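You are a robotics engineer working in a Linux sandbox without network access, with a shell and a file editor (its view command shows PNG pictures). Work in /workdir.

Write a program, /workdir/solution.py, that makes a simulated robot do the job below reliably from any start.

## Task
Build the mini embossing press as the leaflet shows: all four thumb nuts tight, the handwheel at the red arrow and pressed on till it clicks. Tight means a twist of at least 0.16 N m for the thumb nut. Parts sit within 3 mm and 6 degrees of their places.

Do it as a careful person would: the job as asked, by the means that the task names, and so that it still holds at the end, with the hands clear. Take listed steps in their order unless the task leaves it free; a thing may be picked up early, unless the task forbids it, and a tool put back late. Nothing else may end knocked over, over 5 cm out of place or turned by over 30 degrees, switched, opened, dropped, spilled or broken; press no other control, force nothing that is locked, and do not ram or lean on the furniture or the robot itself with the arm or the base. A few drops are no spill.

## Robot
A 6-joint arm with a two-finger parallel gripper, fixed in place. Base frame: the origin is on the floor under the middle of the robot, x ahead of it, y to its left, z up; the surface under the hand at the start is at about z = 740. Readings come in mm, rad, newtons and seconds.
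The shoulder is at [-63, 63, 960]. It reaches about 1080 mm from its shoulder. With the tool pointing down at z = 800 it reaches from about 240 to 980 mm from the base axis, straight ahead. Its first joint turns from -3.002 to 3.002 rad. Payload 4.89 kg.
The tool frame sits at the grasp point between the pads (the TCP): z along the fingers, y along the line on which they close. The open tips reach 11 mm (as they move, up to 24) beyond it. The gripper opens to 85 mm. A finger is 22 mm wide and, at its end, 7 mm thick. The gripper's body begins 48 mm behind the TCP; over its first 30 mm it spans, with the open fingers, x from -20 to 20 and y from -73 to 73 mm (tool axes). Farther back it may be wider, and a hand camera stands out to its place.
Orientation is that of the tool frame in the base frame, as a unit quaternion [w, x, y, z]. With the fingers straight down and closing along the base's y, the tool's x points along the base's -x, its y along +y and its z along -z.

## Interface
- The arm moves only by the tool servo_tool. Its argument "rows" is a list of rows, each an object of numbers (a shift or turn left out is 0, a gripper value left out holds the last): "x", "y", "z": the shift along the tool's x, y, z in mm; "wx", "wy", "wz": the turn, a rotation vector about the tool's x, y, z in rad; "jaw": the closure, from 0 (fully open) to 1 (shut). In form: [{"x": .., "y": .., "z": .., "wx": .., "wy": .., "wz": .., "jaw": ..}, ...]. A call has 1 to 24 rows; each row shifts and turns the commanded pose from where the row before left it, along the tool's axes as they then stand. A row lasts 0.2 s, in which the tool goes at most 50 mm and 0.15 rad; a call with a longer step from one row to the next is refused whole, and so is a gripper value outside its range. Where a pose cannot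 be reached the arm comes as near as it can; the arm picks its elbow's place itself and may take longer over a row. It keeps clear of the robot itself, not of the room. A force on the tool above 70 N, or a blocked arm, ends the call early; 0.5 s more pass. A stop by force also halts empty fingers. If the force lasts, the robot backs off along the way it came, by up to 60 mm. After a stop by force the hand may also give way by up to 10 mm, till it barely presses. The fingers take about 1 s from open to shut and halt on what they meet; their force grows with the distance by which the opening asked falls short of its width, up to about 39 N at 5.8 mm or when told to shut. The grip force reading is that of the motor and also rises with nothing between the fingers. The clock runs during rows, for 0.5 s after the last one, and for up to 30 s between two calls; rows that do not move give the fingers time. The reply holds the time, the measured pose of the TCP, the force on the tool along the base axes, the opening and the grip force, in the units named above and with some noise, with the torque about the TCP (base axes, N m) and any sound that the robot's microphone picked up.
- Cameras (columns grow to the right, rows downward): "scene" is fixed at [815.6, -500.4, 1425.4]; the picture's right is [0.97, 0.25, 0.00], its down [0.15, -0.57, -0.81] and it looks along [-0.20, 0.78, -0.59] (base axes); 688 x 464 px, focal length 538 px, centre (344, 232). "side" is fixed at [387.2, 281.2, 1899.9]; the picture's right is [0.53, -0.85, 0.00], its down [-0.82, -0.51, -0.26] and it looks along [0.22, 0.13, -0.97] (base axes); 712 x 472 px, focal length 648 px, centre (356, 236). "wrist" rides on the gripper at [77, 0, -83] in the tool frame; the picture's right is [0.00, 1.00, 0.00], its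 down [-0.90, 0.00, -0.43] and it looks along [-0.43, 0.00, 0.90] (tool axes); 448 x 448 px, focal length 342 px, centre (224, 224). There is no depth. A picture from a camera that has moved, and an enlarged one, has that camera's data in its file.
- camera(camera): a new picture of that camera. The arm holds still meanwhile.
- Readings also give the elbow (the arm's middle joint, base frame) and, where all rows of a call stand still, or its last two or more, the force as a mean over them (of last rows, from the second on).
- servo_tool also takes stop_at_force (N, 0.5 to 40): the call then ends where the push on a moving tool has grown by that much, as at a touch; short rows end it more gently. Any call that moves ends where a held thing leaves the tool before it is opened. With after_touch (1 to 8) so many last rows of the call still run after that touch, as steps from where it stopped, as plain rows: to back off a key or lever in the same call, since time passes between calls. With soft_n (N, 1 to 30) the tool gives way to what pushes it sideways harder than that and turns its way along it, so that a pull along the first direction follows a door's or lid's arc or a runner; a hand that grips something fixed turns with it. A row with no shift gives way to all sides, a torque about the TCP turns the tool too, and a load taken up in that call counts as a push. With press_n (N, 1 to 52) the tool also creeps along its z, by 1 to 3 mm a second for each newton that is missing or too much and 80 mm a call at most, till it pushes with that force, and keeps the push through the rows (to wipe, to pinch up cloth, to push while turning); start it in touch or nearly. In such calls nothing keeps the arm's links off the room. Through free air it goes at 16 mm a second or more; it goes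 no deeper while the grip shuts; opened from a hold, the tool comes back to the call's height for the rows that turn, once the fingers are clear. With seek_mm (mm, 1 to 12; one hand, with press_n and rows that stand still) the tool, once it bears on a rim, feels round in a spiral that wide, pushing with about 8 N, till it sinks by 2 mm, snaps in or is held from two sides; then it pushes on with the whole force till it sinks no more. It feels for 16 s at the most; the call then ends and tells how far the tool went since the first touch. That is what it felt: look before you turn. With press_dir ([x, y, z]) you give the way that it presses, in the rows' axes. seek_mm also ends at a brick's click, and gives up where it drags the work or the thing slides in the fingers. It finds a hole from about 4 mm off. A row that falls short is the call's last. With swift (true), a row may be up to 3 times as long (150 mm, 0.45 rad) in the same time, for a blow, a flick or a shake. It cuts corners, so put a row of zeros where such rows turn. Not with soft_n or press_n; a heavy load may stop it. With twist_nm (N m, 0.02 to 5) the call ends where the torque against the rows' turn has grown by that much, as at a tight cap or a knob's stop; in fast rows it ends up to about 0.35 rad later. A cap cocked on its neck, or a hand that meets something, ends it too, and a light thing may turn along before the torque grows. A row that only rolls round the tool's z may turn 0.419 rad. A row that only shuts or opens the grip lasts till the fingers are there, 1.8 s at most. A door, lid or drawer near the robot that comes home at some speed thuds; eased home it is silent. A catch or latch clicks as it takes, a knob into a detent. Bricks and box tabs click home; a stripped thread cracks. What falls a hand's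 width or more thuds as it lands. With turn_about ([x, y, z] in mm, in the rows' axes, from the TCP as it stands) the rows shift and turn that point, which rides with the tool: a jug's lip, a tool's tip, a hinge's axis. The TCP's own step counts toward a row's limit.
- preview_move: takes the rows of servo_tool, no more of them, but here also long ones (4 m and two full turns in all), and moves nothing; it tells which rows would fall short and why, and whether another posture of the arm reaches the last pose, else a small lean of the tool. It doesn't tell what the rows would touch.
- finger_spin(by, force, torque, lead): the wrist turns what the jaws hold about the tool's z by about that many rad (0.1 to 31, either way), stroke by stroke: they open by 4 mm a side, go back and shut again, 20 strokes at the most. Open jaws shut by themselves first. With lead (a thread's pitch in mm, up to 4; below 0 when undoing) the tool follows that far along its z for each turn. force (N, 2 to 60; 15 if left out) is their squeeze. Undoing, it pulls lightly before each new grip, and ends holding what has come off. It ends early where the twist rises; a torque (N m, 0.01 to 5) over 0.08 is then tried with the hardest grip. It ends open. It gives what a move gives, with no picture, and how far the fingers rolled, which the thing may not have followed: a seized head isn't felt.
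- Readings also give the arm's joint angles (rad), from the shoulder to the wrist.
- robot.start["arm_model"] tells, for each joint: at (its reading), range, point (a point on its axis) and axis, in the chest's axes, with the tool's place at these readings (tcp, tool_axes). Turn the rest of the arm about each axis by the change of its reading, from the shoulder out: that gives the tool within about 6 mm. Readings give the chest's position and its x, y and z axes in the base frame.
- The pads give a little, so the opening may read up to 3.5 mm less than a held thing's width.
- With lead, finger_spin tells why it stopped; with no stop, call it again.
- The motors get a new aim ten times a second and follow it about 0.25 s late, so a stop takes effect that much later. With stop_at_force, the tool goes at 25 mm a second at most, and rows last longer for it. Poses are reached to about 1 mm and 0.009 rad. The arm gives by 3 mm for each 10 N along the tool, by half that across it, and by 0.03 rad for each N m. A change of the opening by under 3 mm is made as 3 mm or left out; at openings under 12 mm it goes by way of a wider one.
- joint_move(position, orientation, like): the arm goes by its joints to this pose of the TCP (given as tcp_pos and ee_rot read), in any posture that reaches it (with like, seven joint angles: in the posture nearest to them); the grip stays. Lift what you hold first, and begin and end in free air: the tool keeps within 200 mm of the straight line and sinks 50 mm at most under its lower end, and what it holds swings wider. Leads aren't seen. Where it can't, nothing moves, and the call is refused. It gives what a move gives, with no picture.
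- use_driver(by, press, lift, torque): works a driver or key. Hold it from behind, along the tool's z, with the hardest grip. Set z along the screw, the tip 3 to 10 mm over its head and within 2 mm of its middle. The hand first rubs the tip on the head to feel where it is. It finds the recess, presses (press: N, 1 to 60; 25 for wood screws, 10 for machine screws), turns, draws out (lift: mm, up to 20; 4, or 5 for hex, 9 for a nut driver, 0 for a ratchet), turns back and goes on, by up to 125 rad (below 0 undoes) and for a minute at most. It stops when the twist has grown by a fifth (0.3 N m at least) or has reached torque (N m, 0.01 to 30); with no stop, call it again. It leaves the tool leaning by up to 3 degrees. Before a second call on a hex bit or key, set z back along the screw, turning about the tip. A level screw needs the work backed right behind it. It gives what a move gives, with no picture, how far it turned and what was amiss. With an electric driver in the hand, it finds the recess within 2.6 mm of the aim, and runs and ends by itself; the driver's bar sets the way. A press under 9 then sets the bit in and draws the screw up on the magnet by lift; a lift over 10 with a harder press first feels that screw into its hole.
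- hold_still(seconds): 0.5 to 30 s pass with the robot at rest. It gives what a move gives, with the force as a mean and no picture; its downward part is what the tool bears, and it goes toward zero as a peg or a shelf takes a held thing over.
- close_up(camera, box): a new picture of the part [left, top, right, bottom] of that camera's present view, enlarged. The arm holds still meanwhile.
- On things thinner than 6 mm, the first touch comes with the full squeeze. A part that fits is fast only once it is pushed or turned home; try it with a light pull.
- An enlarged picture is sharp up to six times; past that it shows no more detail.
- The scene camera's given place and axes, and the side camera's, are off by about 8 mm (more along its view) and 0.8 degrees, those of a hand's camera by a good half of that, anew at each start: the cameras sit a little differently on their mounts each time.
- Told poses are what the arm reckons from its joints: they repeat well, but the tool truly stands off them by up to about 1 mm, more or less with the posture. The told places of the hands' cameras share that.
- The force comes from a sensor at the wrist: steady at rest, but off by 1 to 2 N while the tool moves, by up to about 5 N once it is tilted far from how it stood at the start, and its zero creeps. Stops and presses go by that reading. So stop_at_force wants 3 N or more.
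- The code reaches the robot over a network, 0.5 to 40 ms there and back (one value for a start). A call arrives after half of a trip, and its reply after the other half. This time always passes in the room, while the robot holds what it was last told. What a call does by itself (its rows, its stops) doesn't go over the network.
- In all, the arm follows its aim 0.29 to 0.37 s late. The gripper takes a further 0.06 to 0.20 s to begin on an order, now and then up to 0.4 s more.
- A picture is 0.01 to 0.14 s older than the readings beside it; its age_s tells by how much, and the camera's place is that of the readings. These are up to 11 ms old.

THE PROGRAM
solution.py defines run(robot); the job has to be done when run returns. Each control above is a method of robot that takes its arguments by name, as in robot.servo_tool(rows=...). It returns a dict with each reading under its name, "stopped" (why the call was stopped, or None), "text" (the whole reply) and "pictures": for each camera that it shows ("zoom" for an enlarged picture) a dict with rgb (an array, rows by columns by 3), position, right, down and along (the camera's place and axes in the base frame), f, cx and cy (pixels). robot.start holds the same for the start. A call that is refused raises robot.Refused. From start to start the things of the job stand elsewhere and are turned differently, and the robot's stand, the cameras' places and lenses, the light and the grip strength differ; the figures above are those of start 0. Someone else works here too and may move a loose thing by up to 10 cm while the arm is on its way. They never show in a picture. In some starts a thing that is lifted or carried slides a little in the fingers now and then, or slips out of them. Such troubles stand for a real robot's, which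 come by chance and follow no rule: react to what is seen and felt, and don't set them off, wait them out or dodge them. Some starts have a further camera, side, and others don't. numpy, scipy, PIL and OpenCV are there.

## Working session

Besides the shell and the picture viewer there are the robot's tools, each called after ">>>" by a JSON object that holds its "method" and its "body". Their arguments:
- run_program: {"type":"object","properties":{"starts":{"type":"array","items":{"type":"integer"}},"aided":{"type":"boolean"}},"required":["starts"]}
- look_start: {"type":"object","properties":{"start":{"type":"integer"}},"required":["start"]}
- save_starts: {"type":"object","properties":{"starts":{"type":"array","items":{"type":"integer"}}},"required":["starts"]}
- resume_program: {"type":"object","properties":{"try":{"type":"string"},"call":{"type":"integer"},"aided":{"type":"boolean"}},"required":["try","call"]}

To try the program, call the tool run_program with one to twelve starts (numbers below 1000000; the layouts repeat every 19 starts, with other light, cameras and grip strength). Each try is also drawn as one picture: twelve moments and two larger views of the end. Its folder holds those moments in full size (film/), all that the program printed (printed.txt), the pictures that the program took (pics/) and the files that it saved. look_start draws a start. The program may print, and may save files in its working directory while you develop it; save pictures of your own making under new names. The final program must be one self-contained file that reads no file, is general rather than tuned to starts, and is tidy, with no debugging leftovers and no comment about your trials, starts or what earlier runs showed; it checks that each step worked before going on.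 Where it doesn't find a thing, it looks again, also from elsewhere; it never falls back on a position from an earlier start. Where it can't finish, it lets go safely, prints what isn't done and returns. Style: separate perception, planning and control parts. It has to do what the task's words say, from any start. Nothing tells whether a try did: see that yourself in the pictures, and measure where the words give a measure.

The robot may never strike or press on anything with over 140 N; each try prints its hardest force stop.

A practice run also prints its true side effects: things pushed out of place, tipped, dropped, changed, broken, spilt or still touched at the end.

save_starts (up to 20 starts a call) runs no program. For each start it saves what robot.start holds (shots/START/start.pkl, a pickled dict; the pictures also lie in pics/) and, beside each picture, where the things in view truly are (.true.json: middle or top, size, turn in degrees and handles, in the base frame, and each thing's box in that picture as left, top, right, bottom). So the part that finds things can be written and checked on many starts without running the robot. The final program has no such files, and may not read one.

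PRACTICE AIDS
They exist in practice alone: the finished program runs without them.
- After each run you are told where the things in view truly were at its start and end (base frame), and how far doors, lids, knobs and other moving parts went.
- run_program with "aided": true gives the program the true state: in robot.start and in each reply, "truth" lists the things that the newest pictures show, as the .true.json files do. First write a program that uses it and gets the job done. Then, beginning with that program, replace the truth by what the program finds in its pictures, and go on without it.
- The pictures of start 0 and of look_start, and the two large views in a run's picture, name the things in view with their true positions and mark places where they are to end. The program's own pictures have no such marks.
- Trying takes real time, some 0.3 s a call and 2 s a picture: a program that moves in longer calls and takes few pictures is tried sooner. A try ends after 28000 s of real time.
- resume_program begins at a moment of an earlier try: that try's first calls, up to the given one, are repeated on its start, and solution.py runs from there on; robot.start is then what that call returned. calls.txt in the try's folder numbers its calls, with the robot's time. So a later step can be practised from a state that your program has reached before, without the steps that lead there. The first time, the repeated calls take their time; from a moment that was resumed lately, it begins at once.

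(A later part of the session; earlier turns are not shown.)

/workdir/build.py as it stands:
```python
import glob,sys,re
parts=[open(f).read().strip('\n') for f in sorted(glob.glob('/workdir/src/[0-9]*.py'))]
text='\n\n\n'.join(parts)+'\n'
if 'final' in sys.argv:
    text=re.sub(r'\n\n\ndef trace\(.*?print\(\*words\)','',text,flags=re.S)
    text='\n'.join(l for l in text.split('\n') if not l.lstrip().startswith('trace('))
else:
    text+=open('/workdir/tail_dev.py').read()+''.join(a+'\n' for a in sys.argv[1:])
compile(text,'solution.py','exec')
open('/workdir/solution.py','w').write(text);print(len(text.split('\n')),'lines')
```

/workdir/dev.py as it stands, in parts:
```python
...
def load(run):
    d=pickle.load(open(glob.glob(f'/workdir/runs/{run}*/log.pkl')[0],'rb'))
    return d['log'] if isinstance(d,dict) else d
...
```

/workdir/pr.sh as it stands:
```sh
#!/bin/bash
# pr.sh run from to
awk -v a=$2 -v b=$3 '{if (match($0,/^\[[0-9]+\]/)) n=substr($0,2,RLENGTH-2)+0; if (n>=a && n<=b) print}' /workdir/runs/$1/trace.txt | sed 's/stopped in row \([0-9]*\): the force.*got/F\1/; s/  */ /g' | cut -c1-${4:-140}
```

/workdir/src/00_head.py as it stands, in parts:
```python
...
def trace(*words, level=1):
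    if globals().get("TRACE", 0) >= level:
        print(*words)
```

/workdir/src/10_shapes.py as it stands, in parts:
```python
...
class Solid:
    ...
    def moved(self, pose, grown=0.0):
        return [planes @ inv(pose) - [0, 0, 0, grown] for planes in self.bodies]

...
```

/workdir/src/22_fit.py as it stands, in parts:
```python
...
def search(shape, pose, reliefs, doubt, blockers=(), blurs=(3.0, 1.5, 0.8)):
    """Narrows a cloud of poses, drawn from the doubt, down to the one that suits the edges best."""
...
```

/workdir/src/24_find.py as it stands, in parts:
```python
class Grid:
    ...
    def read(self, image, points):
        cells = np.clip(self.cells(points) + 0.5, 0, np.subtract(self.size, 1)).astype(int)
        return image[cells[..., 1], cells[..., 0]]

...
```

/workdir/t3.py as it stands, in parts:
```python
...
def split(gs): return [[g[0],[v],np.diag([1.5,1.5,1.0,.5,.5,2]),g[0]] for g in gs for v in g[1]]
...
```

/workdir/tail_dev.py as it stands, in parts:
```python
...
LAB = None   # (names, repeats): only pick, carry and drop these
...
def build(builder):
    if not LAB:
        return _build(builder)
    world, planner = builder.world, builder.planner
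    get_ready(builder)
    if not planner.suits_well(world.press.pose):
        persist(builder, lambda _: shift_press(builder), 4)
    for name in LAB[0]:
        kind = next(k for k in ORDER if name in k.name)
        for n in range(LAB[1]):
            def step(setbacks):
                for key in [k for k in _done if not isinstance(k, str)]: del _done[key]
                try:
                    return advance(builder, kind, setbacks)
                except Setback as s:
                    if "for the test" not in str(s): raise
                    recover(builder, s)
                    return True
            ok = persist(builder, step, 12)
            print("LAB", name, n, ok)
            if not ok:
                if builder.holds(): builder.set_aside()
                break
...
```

View /workdir/v/a.png

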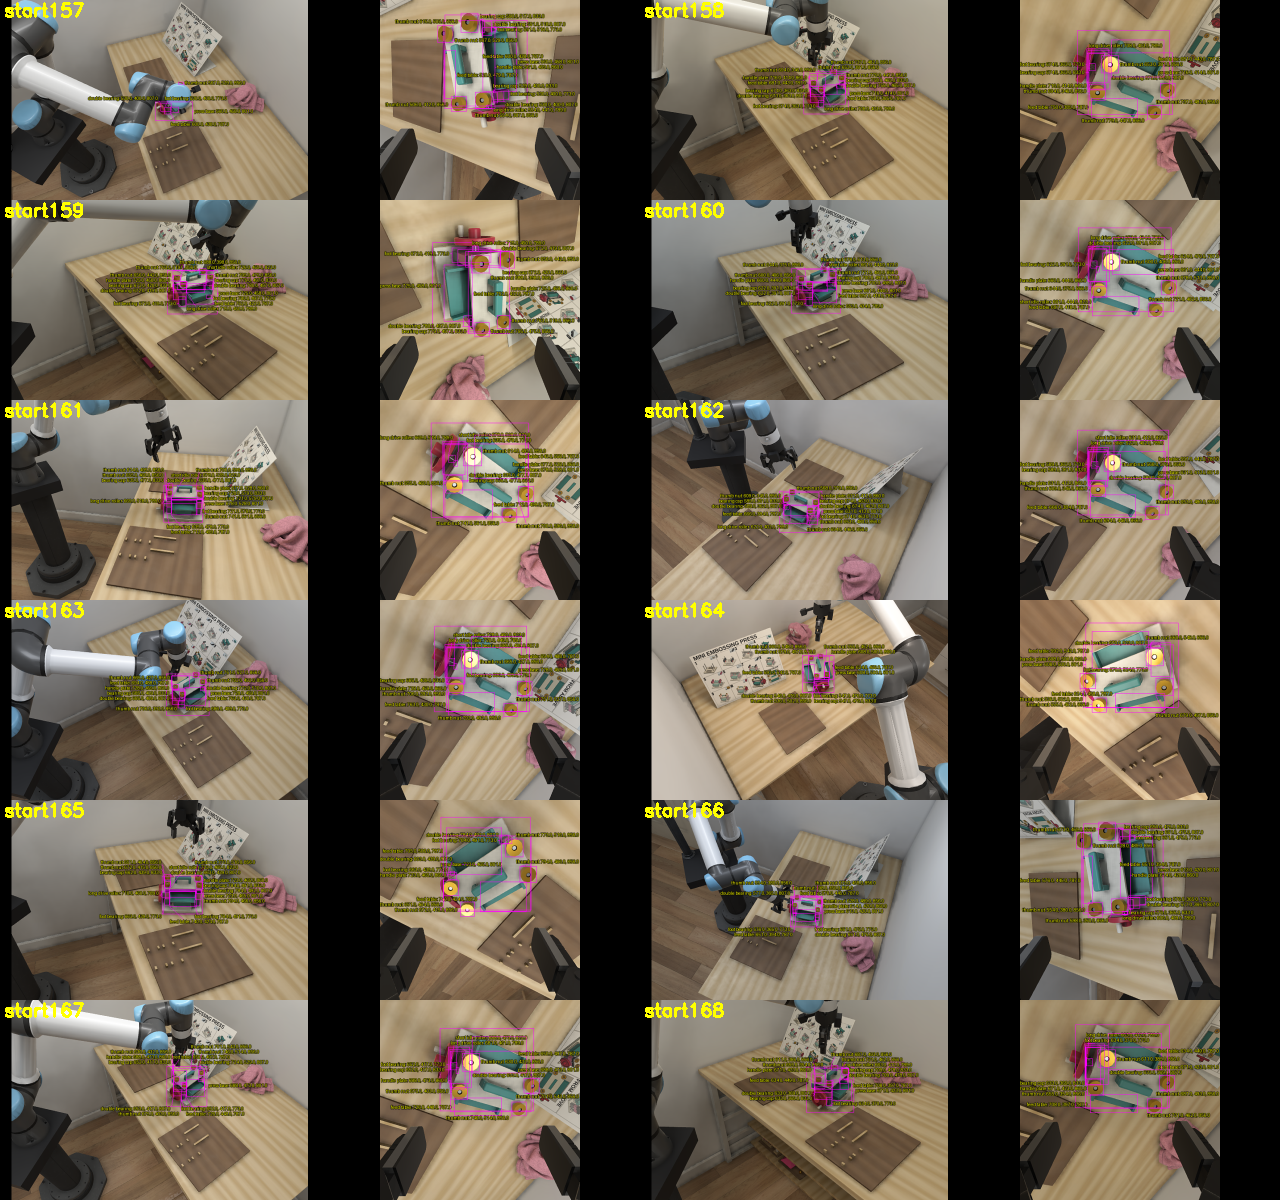

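```bash
cd /workdir && cat > wheels.py <<'E'
import sys,glob,cv2,numpy as np
ims=[]
for d in sorted(glob.glob(f'/workdir/runs/{sys.argv[1]}*')):
    fs=sorted(glob.glob(d+'/pics/*_wrist.png'),key=lambda f:int(f.split('/')[-1].split('_')[0]))[-3:]
    best=None
    for f in fs:
        im=cv2.imread(f);b,g,r=[im[...,k].astype(int) for k in range(3)]
        red=(r>2.2*g)&(r>2.0*b)&(r>60)
        if best is None or red.sum()>best[0]: best=(red.sum(),im)
    if best is None: continue
    im=cv2.resize(best[1][20:380,44:404],(320,320),interpolation=cv2.INTER_AREA)
    cv2.putText(im,d[-8:],(4,16),0,0.6,(0,255,255),2);ims.append(im)
while len(ims)%4: ims.append(ims[0]*0)
cv2.imwrite('v/a.png',np.vstack([np.hstack(ims[i:i+4]) for i in range(0,len(ims),4)]))
E
python wheels.py 039; for d in runs/039*; do echo $(basename $d) $(grep -c 'heard: snap' $d/trace.txt) $(grep -B1 '== handwheel' $d/trace.txt | head -1) $(grep -c 'twist at the wrist' $d/trace.txt); done
```

```text
039_start157 1 [609] sits [-0.2 0. 0.1 0. 0.2 -0.1] 0.86 base [0.3 0.5 0. 0.1] 4
039_start158 1 [626] sits [-0.3 0.2 0.1 -0. 0.2 -0.3] 0.81 base [0.1 0.7 0.1 0.4] 4
039_start159 1 [624] sits [-0.3 0. 0.2 0. 0.4 -0.1] 0.75 base [ 0.1 0.2 0.1 -0. ] 4
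039_start160 1 [659] sits [-0.2 -0.2 0.1 -0. 0.1 0.3] 0.83 base [ 0.5 0.5 0. -0.3] 4
039_start161 1 [602] sits [-0.1 0.1 0.1 -0. 0.1 -0.1] 0.82 base [ 1. 1.2 -0.2 0.3] 4
039_start162 1 [595] sits [-0. -0.2 0.2 0. 0.3 -0.1] 0.79 base [ 0.4 0.2 -0. -0.2] 4
039_start163 1 [638] sits [-0.2 0. -0.1 0. -0. -0.2] 0.86 base [ 0.6 0.7 -0.2 0.2] 4
039_start164 1 [606] sits [-0.4 0.2 0.2 0. 0.2 -0.4] 0.83 base [0.7 0.7 0.3 1. ] 4
039_start165 1 [615] sits [-0.5 0.1 0.2 -0. 0.2 -0.2] 0.83 base [0.9 0.6 0.2 0.3] 4
039_start166 1 [651] sits [-0.2 0. 0. -0. 0.1 0.1] 0.86 base [ 0.5 0.7 -0.2 -0.2] 4
039_start167 1 [711] sits [-0.1 0.1 0.1 -0. 0.1 -0.3] 0.85 base [ 0.3 1. -0.2 0.3] 4
039_start168 1 [542] sits [-0.4 -0. 0.1 -0. 0.1 0.2] 0.8 base [ 0.5 0.5 -0.1 -0.1] 4
```

View /workdir/v/a.png

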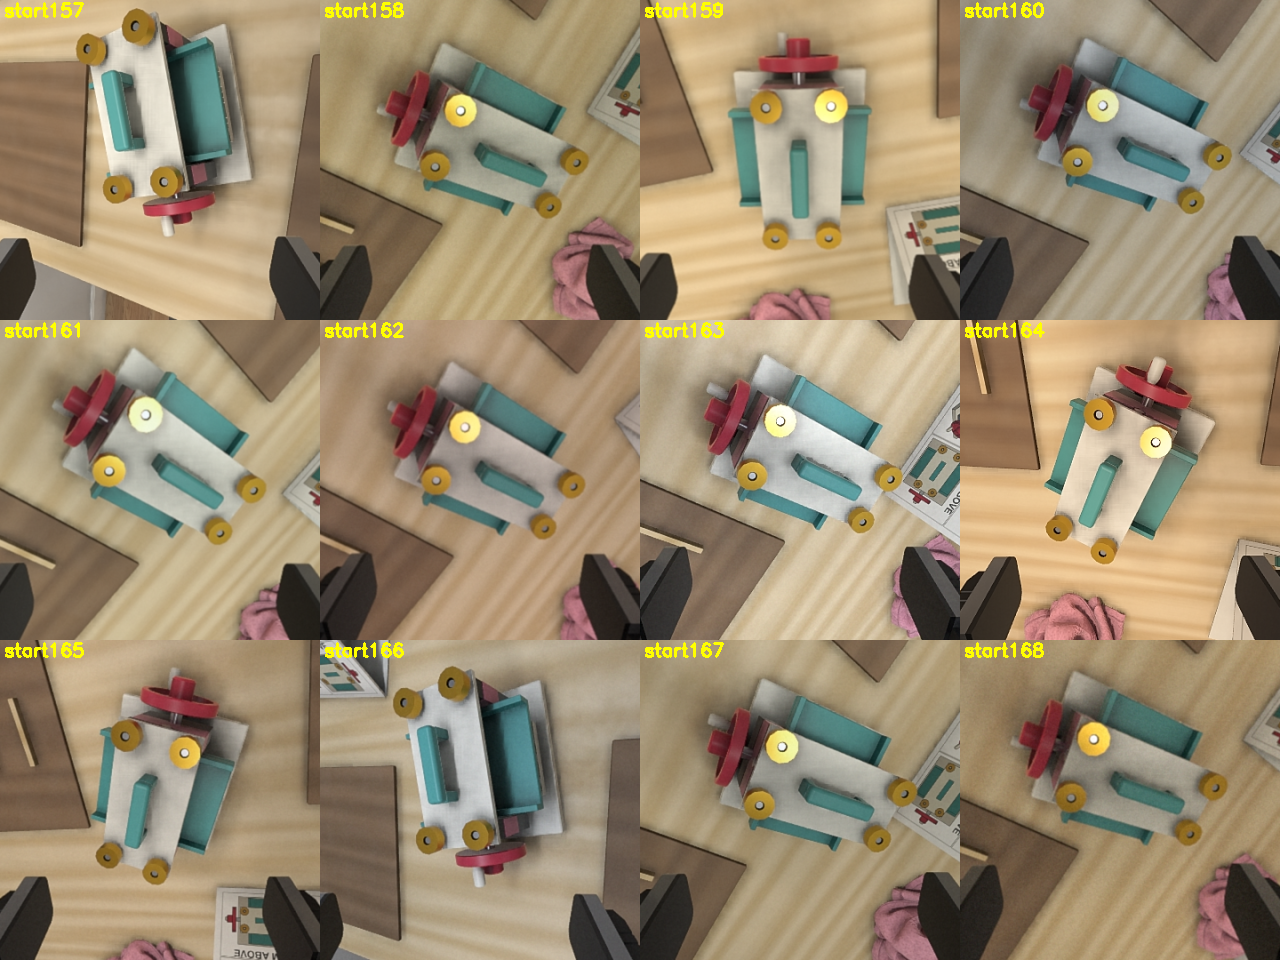

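```bash
cd /workdir && cat > t81.py <<'E'
import pickle,glob,sys,re,numpy as np
first=True
for d in sorted(glob.glob(f'runs/{sys.argv[1]}*')):
    log=pickle.load(open(d+'/log.pkl','rb'))['log']
    out=[]
    for n,kw,r in log:
        if n=='finger_spin' and r['stopped']:
            if first: print(r['text'][:900]); first=False
            out.append((re.findall(r'[\d.]+ N m',str(r['stopped'])+r['text'])[:2],round(r['fingers rolled'],1)))
    heard={l for n,kw,r in log for l in r.get('text','').splitlines() if l.startswith('heard')}
    print(d[-8:],out,heard)
E
python t81.py 039
```

```text
clock: 1022.0
tcp_pos: [568.0, 529.3, 877.1]
ee_rot: [-0.005, -0.423, 0.906, 0.0]
wrist_force: [0.4, -0.7, -0.2]
mean force: [0.15, -0.33, -0.14]
wrist_torque: [0.06, 0.05, 0.01]
width: 38.0
gripper_force: 0.0
joint angles: [0.621, 0.686, 0.0, 1.328, 2.005, 1.569, -0.251]
elbow: [275.1, 163.0, 1289.0]
chest position: [0.1, -0.0, 960.0]
chest axes: [[1.0, 0.0, 0.0], [0.0, 1.0, 0.0], [0.0, 0.0, 1.0]]
fingers rolled: 7.348
strokes: 5
stopped: the twist at the wrist rose to the torque asked for
start157 [([], 7.3), ([], 7.3), ([], 7.3), ([], 7.5)] {'heard: snap'}
start158 [([], 7.7), ([], 7.0), ([], 7.3), ([], 7.5)] {'heard: snap'}
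start159 [([], 7.6), ([], 7.6), ([], 7.7), ([], 7.5)] {'heard: snap'}
start160 [([], 7.7), ([], 7.5), ([], 7.3), ([], 7.5)] {'heard: snap', 'heard: thud'}
start161 [([], 7.5), ([], 7.6), ([], 7.2), ([], 7.3)] {'heard: snap'}
start162 [([], 7.7), ([], 7.7), ([], 7.9), ([], 7.5)] {'heard: snap'}
start163 [([], 7.3), ([], 6.7), ([], 7.8), ([], 7.5)] {'heard: snap', 'heard: thud'}
start164 [([], 7.6), ([], 7.6), ([], 7.1), ([], 7.8)] {'heard: snap'}
start165 [([], 7.7), ([], 7.3), ([], 7.1), ([], 7.4)] {'heard: snap'}
start166 [([], 7.7), ([], 8.0), ([], 7.3), ([], 7.5)] {'heard: snap'}
start167 [([], 7.3), ([], 7.4), ([], 7.4), ([], 7.5)] {'heard: snap'}
start168 [([], 7.7), ([], 8.0), ([], 8.0), ([], 7.5)] {'heard: snap'}
```

```bash
cd /workdir && cat > t82.py <<'E'
import glob,re,collections
C=collections.Counter();n=0;moved=collections.Counter()
for d in sorted(glob.glob('runs/0[2-3]*')):
    try: L=open(d+'/trace.txt').read().splitlines()
    except: continue
    if not any('calibrated' in l for l in L): continue
    hook=any('DROP' in l or 'LAB' in l for l in L)
    n+=not hook;last='base';ok=any('The press is built' in l for l in L)
    for l in L:
        m=re.match(r'\[\d+\] ([a-z ]+) \[.* tilt .* (fit|put) ',l)
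        if m: last=m.group(1)
        if 'moving the base' in l: last='base'
        if 'left the tool' in l or 'no longer in the fingers' in l:
            z=re.search(r'\[ *([-\d.]+) +([-\d.]+) +([-\d.]+) *\]',l)
            C[last]+=1
            if last in('handwheel','handle plate','long drive roller','short idle roller'): print(d[5:],last,z and z.group(0),'OK' if ok else 'FAIL','hook' if hook else '')
        m=re.match(r'Setback: the (.*) is not where it was',l)
        if m and not hook: moved[m.group(1)]+=1
print(n,C,moved)
E
python t82.py
```

```text
024_start22 handle plate [656.5 257.6 957.8] FAIL 
026_start33 handle plate [684.7 176.6 947. ] OK 
027_start103 handle plate [777.2 199.2 851.8] OK hook
036_start138 handwheel [660.4 223.2 822.8] OK 
67 Counter({'double bearing': 14, 'thumb nut': 14, 'feed table': 12, 'foot bearing': 10, 'bearing cap': 5, 'base': 4, 'handle plate': 3, 'handwheel': 1}) Counter({'foot bearing': 9, 'feed table': 7, 'thumb nut': 5, 'bearing cap': 4, 'long drive roller': 1})
```

```bash
cd /workdir && sed -n '/^def plate_shape/,/^def base_shape/p;/^def wheel_shape/,/^$/p' src/10_shapes.py | head -60; cat src/26_world.py
```

```text
def plate_shape():
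    """The plate with its four holes and its handle."""
    shape = Shape()
    shape.box((-78, 78), (-40, 40), (0, 6))
    shape.samples = [edge for edge in shape.samples if edge[:, 2].min() > 5]
    for post in POSTS:
        shape.arc(post + 6 * Z, Z, 4.75, hole=True)
    shape.box((-33.5, 33.5), (-7.8, 7.8), (28, 37.3), 3)
    for side in (-1, 1):
        shape.box((side * 25, side * 33.5), (-6, 6), (6, 28), edges=False)
    return shape.finish()


def nut_shape():
    """A twelve-sided head on a round collar."""
    shape, radius, low, high = Shape(1.7), 13.55, -3.55, 7.5
    shape.rod(0, Z, radius, (low, high), edges=False)
    for height, normal in ((low, -Z), (high, Z)):
        shape.polygon([radius * towards(30 * k) + height * Z for k in range(12)], normal)
    for k in range(12):
        corner = (radius - 0.1) * towards(30 * k)
        shape.line(corner + low * Z, corner + high * Z, towards(30 * k - 15), towards(30 * k + 15), 0.1)
    shape.rod(0, Z, 7.9, (-high, low))
    shape.arc(high * Z, Z, 4.22, hole=True)
    shape.arc(-high * Z, -Z, 4.22, hole=True)
    return shape.finish()


def wheel_shape():
def wheel_shape():
    """A disc with a raised rim, a hub and a crank pin."""
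    """A disc with a raised rim, a hub and a crank pin."""
    shape = Shape()
    shape = Shape()
    shape.rod(0, Z, 40, (0, 11), (0, 0.9), solid=False)
    shape.rod(0, Z, 40, (0, 11), (0, 0.9), solid=False)
    shape.rod(0, Z, 39, (0, 3.5), edges=False)
    shape.rod(0, Z, 39, (0, 3.5), edges=False)
    for heading in range(0, 360, 30):
    for heading in range(0, 360, 30):
        shape.prism(Z, (0, 10.7), [radius * towards(heading + k)[:2] for radius in (35.3, 39.7) for k in (0, 30)])
        shape.prism(Z, (0, 10.7), [radius * towards(heading + k)[:2] for radius in (35.3, 39.7) for k in (0, 30)])
    shape.arc(11 * Z, Z, 34, hole=True)
    shape.arc(11 * Z, Z, 34, hole=True)
    shape.rod(0, Z, 12, (3.5, 27), (0, 1.9))
    shape.rod(0, Z, 12, (3.5, 27), (0, 1.9))
    shape.rod(33 * X, Z, 6, (11, 33.5), edges=False)
    shape.rod(33 * X, Z, 6, (11, 33.5), edges=False)
    for heading in range(0, 360, 90):
    for heading in range(0, 360, 90):
        shape.line((33, 0, 18), (33, 0, 31), towards(heading), towards(heading + 90), 6)
        shape.line((33, 0, 18), (33, 0, 31), towards(heading), towards(heading + 90), 6)
    return shape.finish()
    return shape.finish()



FULL_OPENING = 85.2


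class Site:
    """A map of what is not a part: the table, its mats, the leaflet, other clutter and the walls."""

    LEAFLET_HEIGHT, LEAFLET_DEPTH, LEAFLET_SLOPE = 275, 200, np.tan(np.radians(60))

    def __init__(self, views, things, level):
        self.grid = grid = Grid((-500, -900), (1500, 1300))
        self.level = level = round(16 * level) / 16
        masks = [unhidden(view, things) for view in views]
        wood, seen = grid.cover(views, masks, ("wood",), level)
        tops = self.groups(opened(self.table_cells(views, masks, wood), 29), 10)
        if not tops:
            raise Setback("the table is not in sight")
        top = np.concatenate(tops)
        table, low, high = grid.filled(top), top.min(0), top.max(0)
        self.area = (depth_in(table) > 10) & (norm(grid.places, axis=2) < 1230)
        self.extent = (low + high) / 2, max(high - low) / 2
        self.heights = np.full(table.shape, level, np.float32)
        brown = grid.cover(views, masks, ("mat",), level + MAT_THICKNESS)[0] > 0.5
        mats = self.add_mats(opened(brown, 4) & (depth_in(table) > 12))

        foreign = cv2.blur(grid.cover(views, masks, NOT_GROUND, level)[0], (9, 9)) > 0.5
        for blob in blobs(opened(table & ndimage.binary_fill_holes(foreign), 31), 0):
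            if max(cv2.minAreaRect(grid.places[blob])[1]) > 320:
                self.add_leaflet(grid.places[blob])
            else:
                self.heights = np.maximum(self.heights, level + np.minimum(2 * depth_in(blob), 150))

        plain = np.where(mats, wood < 0.5, (wood > 0.5) | (seen < 0.5)) & (depth_in(table) > 20)
        self.even = ~opened(~plain, 4) & (self.heights == level + MAT_THICKNESS * mats)
        robot = [350 * towards(heading)[:2] for heading in range(0, 360, 15)]
        self.indoors = depth_in(grid.filled(np.r_[top, robot]))
        self.heights = cv2.dilate(self.heights, np.ones((3, 3), np.uint8))

    def table_cells(self, views, masks, wood):
        """Where the views agree on pale wood; a sheen on the brown floor looks pale from some of them only."""
        if len(views) <= 2:
            return wood > 0.4
        brown = self.grid.cover(views, masks, ("mat",), self.level)[0]
        return (cv2.blur(wood, (7, 7)) > 0.4) & (brown < 0.15)

    def groups(self, mask, gap):
        """The places of the mask's cells, grouped over gaps of twice this width; largest first."""
        return [self.grid.places[blob & mask] for blob in blobs(depth_in(~mask) < gap, 15000)]

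    def add_mats(self, brown):
        mats = np.zeros_like(brown)
        for places in self.groups(brown, 20):
            rectangle = cv2.minAreaRect(places)
            if min(rectangle[1]) > 120:
                mats |= self.grid.filled(cv2.boxPoints(rectangle))
        self.heights[mats] += MAT_THICKNESS
        return mats

    def add_leaflet(self, places):
        """The leaflet leans back from its straight foot, which faces the robot."""
        def straightness(heading):
            depths = places @ towards(heading)[:2]
            return np.sum(depths < depths.min() + 8)

        turn = about(Z, max(heading_of(places.mean(0)) + np.arange(-45, 45, 0.5), key=straightness))[:2, :2]
        depths, sideways = (places @ turn).T
        behind, along = np.moveaxis(self.grid.places @ turn - [np.percentile(depths, 0.5), 0], -1, 0)
        front = sideways[depths < depths.min() + 40]
        under = (along > front.min() - 10) & (along < front.max() + 10) & (behind > -5)
        rise = np.minimum((behind + 5) * self.LEAFLET_SLOPE, self.LEAFLET_HEIGHT)
        self.heights = np.maximum(self.heights, self.level + rise * (under & (behind < self.LEAFLET_DEPTH)))
        self.area &= ~ndimage.binary_dilation(under, iterations=4)

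    def admit(self, point):
        """Notes that there is no wall around this place of the hand."""
        self.indoors = np.maximum(self.indoors, 150 - norm(self.grid.places - point[:2], axis=2))

    def ground(self, points):
        return self.grid.read(self.heights, points)

    def clearance(self, points):
        """About how far the points stay from the walls and from all that stands on the table."""
        ground = self.ground(points)
        flat = ground <= self.level + MAT_THICKNESS
        return np.minimum((points[..., 2] - ground) * np.where(flat, 2, 0.5), self.grid.read(self.indoors, points) - 5)


class World:
    """All that is known of the table: the site, the loose parts, and the press as far as it is built."""

    def __init__(self):
        self.site, self.press, self.loose, self.fitted = None, None, [], []
        self.press_lost, self.blocked = False, []

    @property
    def things(self):
        return self.loose + ([self.press] if self.press else [])

    @property
    def pieces(self):
        """The loose parts, the base and the fitted parts, each by itself."""
        base = self.press.pose
        return self.loose + [Thing(BASE, base)] + [Thing(part.kind, base @ part.pose) for part in self.fitted]

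    @property
    def ground(self):
        return self.site.level, self.site.level + MAT_THICKNESS

    def lacking(self, kind):
        """How many parts of the kind the press still lacks."""
        return len(kind.seat.places) - sum(thing.kind is kind for thing in self.fitted)

    def missing(self):
        """The kinds of which a part is neither fitted nor in sight."""
        return [kind for kind in ORDER if sum(thing.kind is kind for thing in self.loose) < self.lacking(kind)]

    def due(self):
        """The kind to be fitted next, or None; a place that another part covers already is passed over."""
        fitted = [thing.kind for thing in self.fitted]
        return next((kind for kind in ORDER if self.lacking(kind) and COVERS.get(kind) not in fitted), None)

    def fit_on(self, kind, pose):
        """Notes that a part now sits on the base, at this pose in the base's axes."""
        self.fitted.append(Thing(kind, pose))
        self.press.shape = self.press.shape.carrying(kind.shape, pose)

    def loosen(self, part, pose):
        """Notes that a fitted part has come loose and lies at this pose."""
        others, self.fitted, self.press.shape = [other for other in self.fitted if other is not part], [], BASE.shape
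        for other in others:
            self.fit_on(other.kind, other.pose)
        self.loose.append(Thing(part.kind, pose))

    def window(self, centre, reach):
        grid = Grid(centre[:2] - reach, centre[:2] + reach)
        return grid, self.site.grid.read(self.site.area, grid.places)

    def find_press(self, views, centre, reach):
        """Searches for the press. Fitted parts may hide its arrow; then it counts as turned by as little as can be."""
        ground = (self.site.level,) * 2
        found = next(find((BASE,), views, self.loose, *self.window(centre, reach), ground, like=self.press), None)
        if found and self.fitted and found.pose[:3, 0] @ self.press.pose[:3, 0] < 0:
            found.pose = found.pose @ frame(HALF_TURN[1])
        self.press = found or self.press
        return bool(found)

    def confirm(self, thing, views):
        """Fits a known thing anew; tells whether it is still there, or None where the views do not show it."""
        views = best_views(thing, views, self.things, 0.4 if thing is self.press else 0.65)
        if not views:
            return None
        fit = locate(thing, views, self.things, doubt_of(thing, 2, 6))
        trace("  confirm", thing.kind.name, np.round(step_between(thing.pose, fit.pose), 1), round(fit.support, 2), level=2)
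        if fit.support > 0.45:
            thing.pose = fit.pose
        return bool(fit.support > 0.45)

    def update(self, views, centre, reach, doubted=()):
        """Brings what is known of the loose parts around the centre up to date; doubted ones must be found anew."""
        there = self.confirm(self.press, views)
        if there is not None or self.press_lost:
            self.press_lost = not (there or self.find_press(views, self.press.centre, max(reach, 260)))
        verdicts = [(thing, self.confirm(thing, views)) for thing in self.loose]
        self.loose = [thing for thing, there in verdicts if there is None or there and thing not in doubted]
        grid, area = self.window(centre, reach)
        for kinds in LOOKALIKES:
            hints = [thing for thing in doubted if thing not in self.loose and thing.kind in kinds]
            for thing in find(kinds, views, self.things, grid, area, self.ground, hints):
                self.loose.append(thing)
                if thing.kind.axis is X:
                    self.lay_level(thing, views)

    def rests(self, thing):
        """Whether the thing bears on the ground or on another thing, and is not inside of one."""
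        points = apply(thing.pose, np.r_[[thing.shape.middle], thing.shape.skin])
        gaps = np.min([piece.shape.solid.distance(apply(inv(piece.pose), points)) for piece in self.pieces], axis=0)
        afloat = (points[:, 2] - self.site.ground(points)).min() - thing.kind.stand
        return gaps[0] > -4.5 and min(gaps.min(), afloat) < 4

    def add_astray(self, kind, views, centre, reach, hints=()):
        """Searches the views thoroughly for one more part of the kind, wherever it has come to rest."""
        grid, area = self.window(centre, reach)
        found = find_astray(kind, views, self.pieces, grid, area, self.site.level, hints) if views else []
        self.loose += list(itertools.islice(filter(self.rests, found), 1))
        trace("  astray", kind.name, [(np.round(t.centre), np.round(t.pose[2, :3], 2), self.rests(t)) for t in found[:1]])

    def unseated(self, views):
        """Those fitted parts which no post holds that the views show off their seats, each with its present pose."""
        pieces, result = self.pieces, []
        for part, piece in zip(self.fitted, pieces[len(self.loose) + 1:]):
            shown = best_views(piece, views, pieces, 0.25) if part.kind in COVERS else []
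            if shown:
                pose = piece.pose
                fit = relocate(piece, shown, pieces, ((3, 2, 4, 3, 6, 2), (5, 5, 6, 5, 6, 5)), pose[:3, :3])
                now = fit.pose if part.kind.axis is None else spun_towards(fit.pose, part.kind.axis, pose)
                rise = (apply(now, part.shape.hull) - apply(pose, part.shape.hull))[:, 2].max()
                trace("  table", part.kind.name[:4], len(shown), np.round(step_between(pose, now), 1), round(rise, 1), round(fit.support, 2))
                if fit.support > 0.55 and rise > (4 if part.kind.shiny else 3):
                    result.append((part, now))
        return result

    def lay_level(self, roller, views):
        """The ground beneath a roller tells its height better than its picture does."""
        height = self.site.ground(roller.centre) + roller.shape.hull[:, 2].max()
        if abs(roller.pose[2, 0]) < 0.06 and roller.centre[2] < height + 6 and height < self.ground[1] + 16:
            roller.pose = frame(about(Z, heading_of(roller.pose[:, 0])), np.r_[roller.pose[:2, 3], height])
            views = best_views(roller, views, self.things, 0.5)
            roller.pose = locate(roller, views, self.things, doubt_of(roller, 4, 6)).pose if views else roller.pose
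```

```bash
cd /workdir && sed -n '120,327p' src/24_find.py
```

```text
def lies_level(thing):
    return thing.kind is BASE or thing.kind.axis is X and abs(thing.pose[2, 0]) < 0.02


def doubt_of(thing, shift, turn):
    """The doubt about a thing at rest. The base stands level at a known height, and so does a level roller."""
    turn = min(turn, 25 * turn / thing.shape.radius)
    return (shift, shift, 0.3, 0.05, 0.05, turn) if lies_level(thing) else (shift, shift, shift, turn, turn, turn)


def locate(thing, views, things, doubt, axes=AXES, reliefs=None):
    """Fits a thing whose pose is known up to the doubt: mm along, and degrees about, these axes."""
    shape, kind, blockers = thing.shape, thing.kind, bodies_before(thing, views, things)
    reliefs, colours = {} if reliefs is None else reliefs, None if kind.shiny else kind.colours
    for view in views:
        if (view, colours) not in reliefs:
            reliefs[view, colours] = Relief(view, thing.centre, shape.radius + 10 + 3 * max(doubt[:3]), colours)
    root = np.kron(np.eye(2), axes) * doubt
    pose = search(shape, thing.pose, [reliefs[view, colours] for view in views], root, blockers)
    if kind.mark and shape is kind.shape and doubt[5] > 3:
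        pose = turned_to_mark(Thing(kind, pose, shape), views)
    prior = thing.pose if kind.axis is None else spun_towards(thing.pose, kind.axis, pose)
    return refine(shape, pose, views, root, prior if norm(turn_of(prior @ inv(pose))) < 90 else pose, blockers, colours)


def relocate(thing, views, things, doubts, axes=AXES):
    """Fits with ever wider doubts till the fit is good; a wider one counts only if it is clearly better."""
    best = None
    for doubt in doubts:
        if best is None or best.support < 0.62:
            fit = locate(thing, views, things, doubt, axes)
            trace("    relocate", round(fit.length), np.round(step_between(thing.pose, fit.pose), 1), round(fit.support, 2), level=1 if best else 9)
            best = fit if best is None or fit.support > best.support + 0.1 and fit.length > 0.6 * best.length else best
    return best


def which_roller(thing, views):
    """The roller with these journals, told by where a shaft shows beyond them; None if there are no journals."""
    def shaft(pose, first, last):
        side = unit(np.cross(Z, pose[:3, 0]))
        lines = np.array([[apply(pose, x * X) + y * side for x in np.linspace(first, last, 9)] for y in (0, -12, 12)])
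        shown = [sample(view.likeness(*GREY) * view.clear, view.project(lines), cv2.BORDER_CONSTANT).mean(1)
                 for view in views]
        return max(middle - np.mean(flanks) for middle, *flanks in shown)

    ends = [thing.pose @ frame(turn) for turn in HALF_TURN]
    trace("  shaft", [round(float(shaft(pose, *span)), 2) for pose in ends for span in ((62, 72), (84, 100))], level=2)
    if min(shaft(pose, 62, 72) for pose in ends) < 0.25:
        return None
    pose = max(ends, key=lambda pose: shaft(pose, 84, 100))
    return Thing(LONG, pose) if shaft(pose, 84, 100) > 0.4 else thing


def upright(up):
    """The turn that makes this direction in a thing point up."""
    return about(X, 180) if up[2] < -0.999 else Rotation.align_vectors([Z], [up])[0].as_matrix()


@functools.lru_cache(maxsize=None)
def stencils(kind):
    """For each way to rest and each half circle of headings: turns, and filters that answer to the footprint."""
    half, result = int(kind.shape.radius / Grid.CELL) + 7, []
    grid = Grid(np.full(2, -half * Grid.CELL), np.full(2, half * Grid.CELL))
    for rest in map(upright, kind.ups):
        same = kind.mark or any(np.allclose(rest @ alike, about(Z, 180) @ rest, atol=0.01) for alike in kind.alike)
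        for first in (0,) if same else (0, 180):
            result.append([])
            for heading in np.arange(first, first + 180, min(15, 300 / kind.shape.radius)):
                turn = about(Z, heading) @ rest
                bodies = ((corners - kind.shape.middle) @ turn.T for corners in kind.shape.corners)
                inside = np.any([grid.filled(corners) for corners in bodies], axis=0)
                ring = abs(depth_in(~inside) - 7) < 4
                result[-1].append((turn, (inside / inside.sum() - ring / ring.sum()).astype(np.float32)))
    return result


def guesses(kinds, grid, cover, blob, ground):
    """Parts of these kinds, resting at that height, that would give the blob, each after its rating; best first."""
    rows, columns = np.nonzero(blob)
    top, left = max(rows.min() - 40, 0), max(columns.min() - 40, 0)
    window = np.s_[top:rows.max() + 41, left:columns.max() + 41]
    cover, near, result = cover[window], depth_in(~blob[window]) < 12, []
    for kind in kinds:
        for family in stencils(kind):
            answers = [(cv2.filter2D(cover, -1, stencil, borderType=cv2.BORDER_CONSTANT) * near, turn)
                       for turn, stencil in family]
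            answer, turn = max(answers, key=lambda pair: pair[0].max())
            row, column = np.unravel_index(answer.argmax(), answer.shape)
            height = ground - ((kind.shape.hull - kind.shape.middle) @ turn[2]).min()
            middle = np.r_[grid.places[top + row, left + column], height]
            result.append((answer.max(), Thing(kind, frame(turn, middle - turn @ kind.shape.middle))))
    result.sort(key=lambda pair: -pair[0])
    return [(answer, thing) for answer, thing in result if answer > max(0.3, 0.65 * result[0][0])]


def roller_rivals(guess, ground):
    """A roller mirrors its surroundings, which blurs its height; so it is tried level on either ground, and aslant."""
    low, high = (shifted(guess.pose, (height - np.mean(ground)) * Z) for height in ground)
    poses = low, high, high @ frame(about(Y, 8)), high @ frame(about(Y, -8))
    rollers = (IDLE, AXES), (LONG, HALF_TURN[0]), (LONG, HALF_TURN[1])
    return [Thing(kind, pose @ frame(turn)) for pose in poses for kind, turn in rollers]


def trials(guess, views):
    """The doubts with which to fit a guess: as lying flat, and as leaning on something. None if its colour is amiss."""
    right, wrong = colouring(guess, views, guess.kind.colours)
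    shift, turn = max(5, guess.shape.radius / 11), min(15, 450 / guess.shape.radius)
    if right < 0.7 * wrong:
        return []
    if lies_level(guess):
        return [(shift, shift, 5 if guess.kind is BASE else 0.3, 0.05, 0.05, turn)]
    return [(shift, shift, 5, tilt, tilt, turn) for tilt in (1.0, 0.8 * turn)]


def worth_of(thing, fit, views, ground):
    """How well edges and colours bear out a fit, with the ground in that range of heights; 0 where they do not."""
    kind = thing.kind
    right, wrong = colouring(thing, views, kind.colours)
    lowest = apply(fit.pose, thing.shape.hull)[:, 2].min()
    afloat = abs(lowest - np.clip(lowest, ground[0], ground[1] + kind.stand))
    least, leeway = (0.42, 20) if kind is BASE else (0.4 if kind.shiny else 0.52, 10)
    trace("  guess", kind.name, np.round(thing.centre), np.round(fit.pose[2, :3], 2), round(fit.support, 2), round(fit.length), round(right), round(wrong), round(afloat), level=2)
    if fit.support < least or right < 1.2 * wrong or afloat > leeway:
        return 0.0
    if kind.tint and colouring(thing, views, kind.tint)[0] < 0.2 * right:
        return 0.0
    edges = fit.length * (fit.support - 0.38)
    return (edges + (right - 2 * wrong) / 25) / (1 + (afloat / 8) ** 2)


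def recognise(candidates, views, things, ground, least_seen=0.75):
    """The worth of the rival guess that the views bear out best, and that guess as fitted; or 0 and None."""
    views, reliefs, best, most = best_views(candidates[0], views, things, least_seen), {}, None, 0
    for guess in candidates if views else []:
        for doubt in trials(guess, views):
            fit = locate(guess, views, things, doubt, reliefs=reliefs)
            thing = Thing(guess.kind, fit.pose, guess.shape)
            worth = worth_of(thing, fit, views, ground)
            if worth > most:
                best, most = thing, worth
    return most, best


def marks_of(kinds, cover):
    """The blobs of the cover that are large enough for a part of these kinds."""
    least = 0.3 * min((family[0][1] > 0).sum() for kind in kinds for family in stencils(kind)) * Grid.CELL ** 2
    return blobs(opened(cover > 0.5, 4), least)


def shown_height(kinds):
    """How far above its ground such a part is widest in pictures from above."""
    middles = [kind.shape.middle[2] - kind.shape.hull[:, 2].min() for kind in kinds]
    return 16 if BASE in kinds else 1.2 * np.mean(middles)


def find(kinds, views, things, grid, area, ground, hints=(), like=None):
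    """Yields the parts of these similar kinds that rest in that range of heights and are not among the things.

    Hints are parts as they were seen before; they compete with the new guesses.
    """
    kinds, area, things = [kind for kind in kinds if kind is not LONG], area.copy(), list(things)
    floor = np.mean(ground) + kinds[0].stand
    for _ in range(12):
        masks = [unhidden(view, things) for view in views]
        cover = grid.cover(views, masks, kinds[0].hue, floor + shown_height(kinds))[0]
        for blob in marks_of(kinds, cover * area):
            candidates = [Thing(guess.kind, guess.pose, like and like.shape)
                          for _, guess in guesses(kinds, grid, cover, blob, floor)]
            if candidates and IDLE in kinds:
                candidates = roller_rivals(candidates[0], ground)
            candidates += [hint for hint in hints if candidates and norm(hint.centre - candidates[0].centre) < 30]
            thing = recognise(candidates, views, things, ground)[1] if candidates else None
            if thing and IDLE in kinds:
                thing = which_roller(Thing(IDLE, thing.pose), best_views(candidates[0], views, things, 0.75))
            if thing and grid.read(area, thing.centre):
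                things.append(thing)
                yield thing
                break
            area &= ~blob
        else:
            return


def leanings(thing):
    """The thing as it is, and leaning to each side."""
    angle = min(28, 1200 / thing.shape.radius)
    axes = thing.pose[:3, :3].T[np.argsort(abs(thing.pose[2, :3]))[:2]]
    turns = [AXES] + [about(axis, side * angle) for axis in axes for side in (1, -1)]
    if thing.kind.axis is X:
        turns = [about(unit(np.cross(Z, thing.pose[:3, 0])), slope) for slope in (2, -2, 9, -9, 18, -18)]
    return [Thing(thing.kind, frame(turn, thing.centre - turn @ thing.centre) @ thing.pose) for turn in turns]


def find_astray(kind, views, pieces, grid, area, level, hints):
    """Parts of the kind that may lie at any height and aslant, on or between the pieces; likeliest first."""
    colours, rated, found = kind.tint or kind.hue, [], []
    alike = [piece for piece in pieces if np.subtract(*colouring(piece, views, colours)) > 0]
    masks = [unhidden(view, alike) for view in views]
    for floor in level + np.arange(0, 130, 12):
        cover, count = grid.cover(views, masks, colours, floor + shown_height([kind]))
        cover *= np.minimum(count / min(len(views), 2), 1)
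        for blob in marks_of([kind], cover * area)[:3]:
            rated += guesses([kind], grid, cover, blob, floor)
    for guess in list(hints) + [guess for _, guess in sorted(rated, key=lambda pair: -pair[0])[:10]]:
        found.append(recognise(leanings(guess), views, pieces, (level, level + 150), 0.45))
    return [thing for _, thing in sorted(found, key=lambda pair: -pair[0]) if thing]
```

```bash
cd /workdir && python - <<'E'
s=open('tail_dev.py').read()
s=s.replace("""        for n in range(LAB[1]):
""","""        world.due = lambda: kind
        for n in range(LAB[1]):
""")
open('tail_dev.py','w').write(s)
E
python build.py "LAB=(('handwheel',),4)" "DROPS=(5,1.0,None,(3,16))"; ./pr.sh 039_start168 520 545 150; sed -n '520,545p' runs/039_start168/calls.txt | tr '\n' ';'
```

```text
2723 lines
[521] handwheel [846. 78. 764.] [-0. 0. 1.] tilt 30 w 23.6 36 cost 19.6 fit [92. 0. 49.]
[524] recheck [ 0. -0.4 1. 0.1 0.1 0.3] 0.79
[526] recheck [ 0.1 0.2 -0.2 -0. -0.2 0.4] 0.78
[527] width 24.1 of 23.6
[530] hold [ 0.62 -0.08 0.67 0.09 -0.14 -0.05] 0.78
[533] hold [ 0.07 -0.01 0.05 -0.01 0.06 0.01] 0.81
[533] base 654 [ 0.2 0.44 0.21 -0.02 -0. -0.08] 0.7
[536] hold [ 0.04 -0.01 -0.09 0.03 0.01 -0.01] 0.81
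[536] base 574 [-0.07 -0.04 0.07 -0.02 -0.01 0.03] 0.75
[538] heard: snap
[538] slide short -1.7 force [-3.2 -3.5 3.2] off [ 0.9 1.4 0.2 0.1 -0.1 0. ]
[542] sits [-0.4 -0. 0.1 -0. 0.1 0.2] 0.8 base [ 0.5 0.5 -0.1 -0.1]
[542] == handwheel done at 1541.2
520 1506.4 s servo_tool;521 1506.4 s camera;522 1508.8 s servo_tool;523 1512.1 s servo_tool;524 1512.1 s camera;525 1515.4 s servo_tool;526 1515.4 s camera;527 1516.7 s servo_tool;528 1518.0 s servo_tool;529 1519.6 s servo_tool;530 1519.6 s camera;531 1523.4 s servo_tool;532 1524.6 s servo_tool;533 1524.6 s camera;534 1525.8 s servo_tool;535 1528.2 s servo_tool;536 1528.2 s camera;537 1534.0 s servo_tool;538 1537.0 s servo_tool;539 1538.5 s servo_tool;540 1539.7 s servo_tool;541 1541.2 s servo_tool;542 1541.2 s camera;543 1542.9 s servo_tool;544 1546.0 s servo_tool;545 1546.0 s camera;
```

```bash
cd /workdir && python build.py "LAB=(('handwheel',),4)" "DROPS=(5,1.0,None,(3,8))"
```

```text
2723 lines
```

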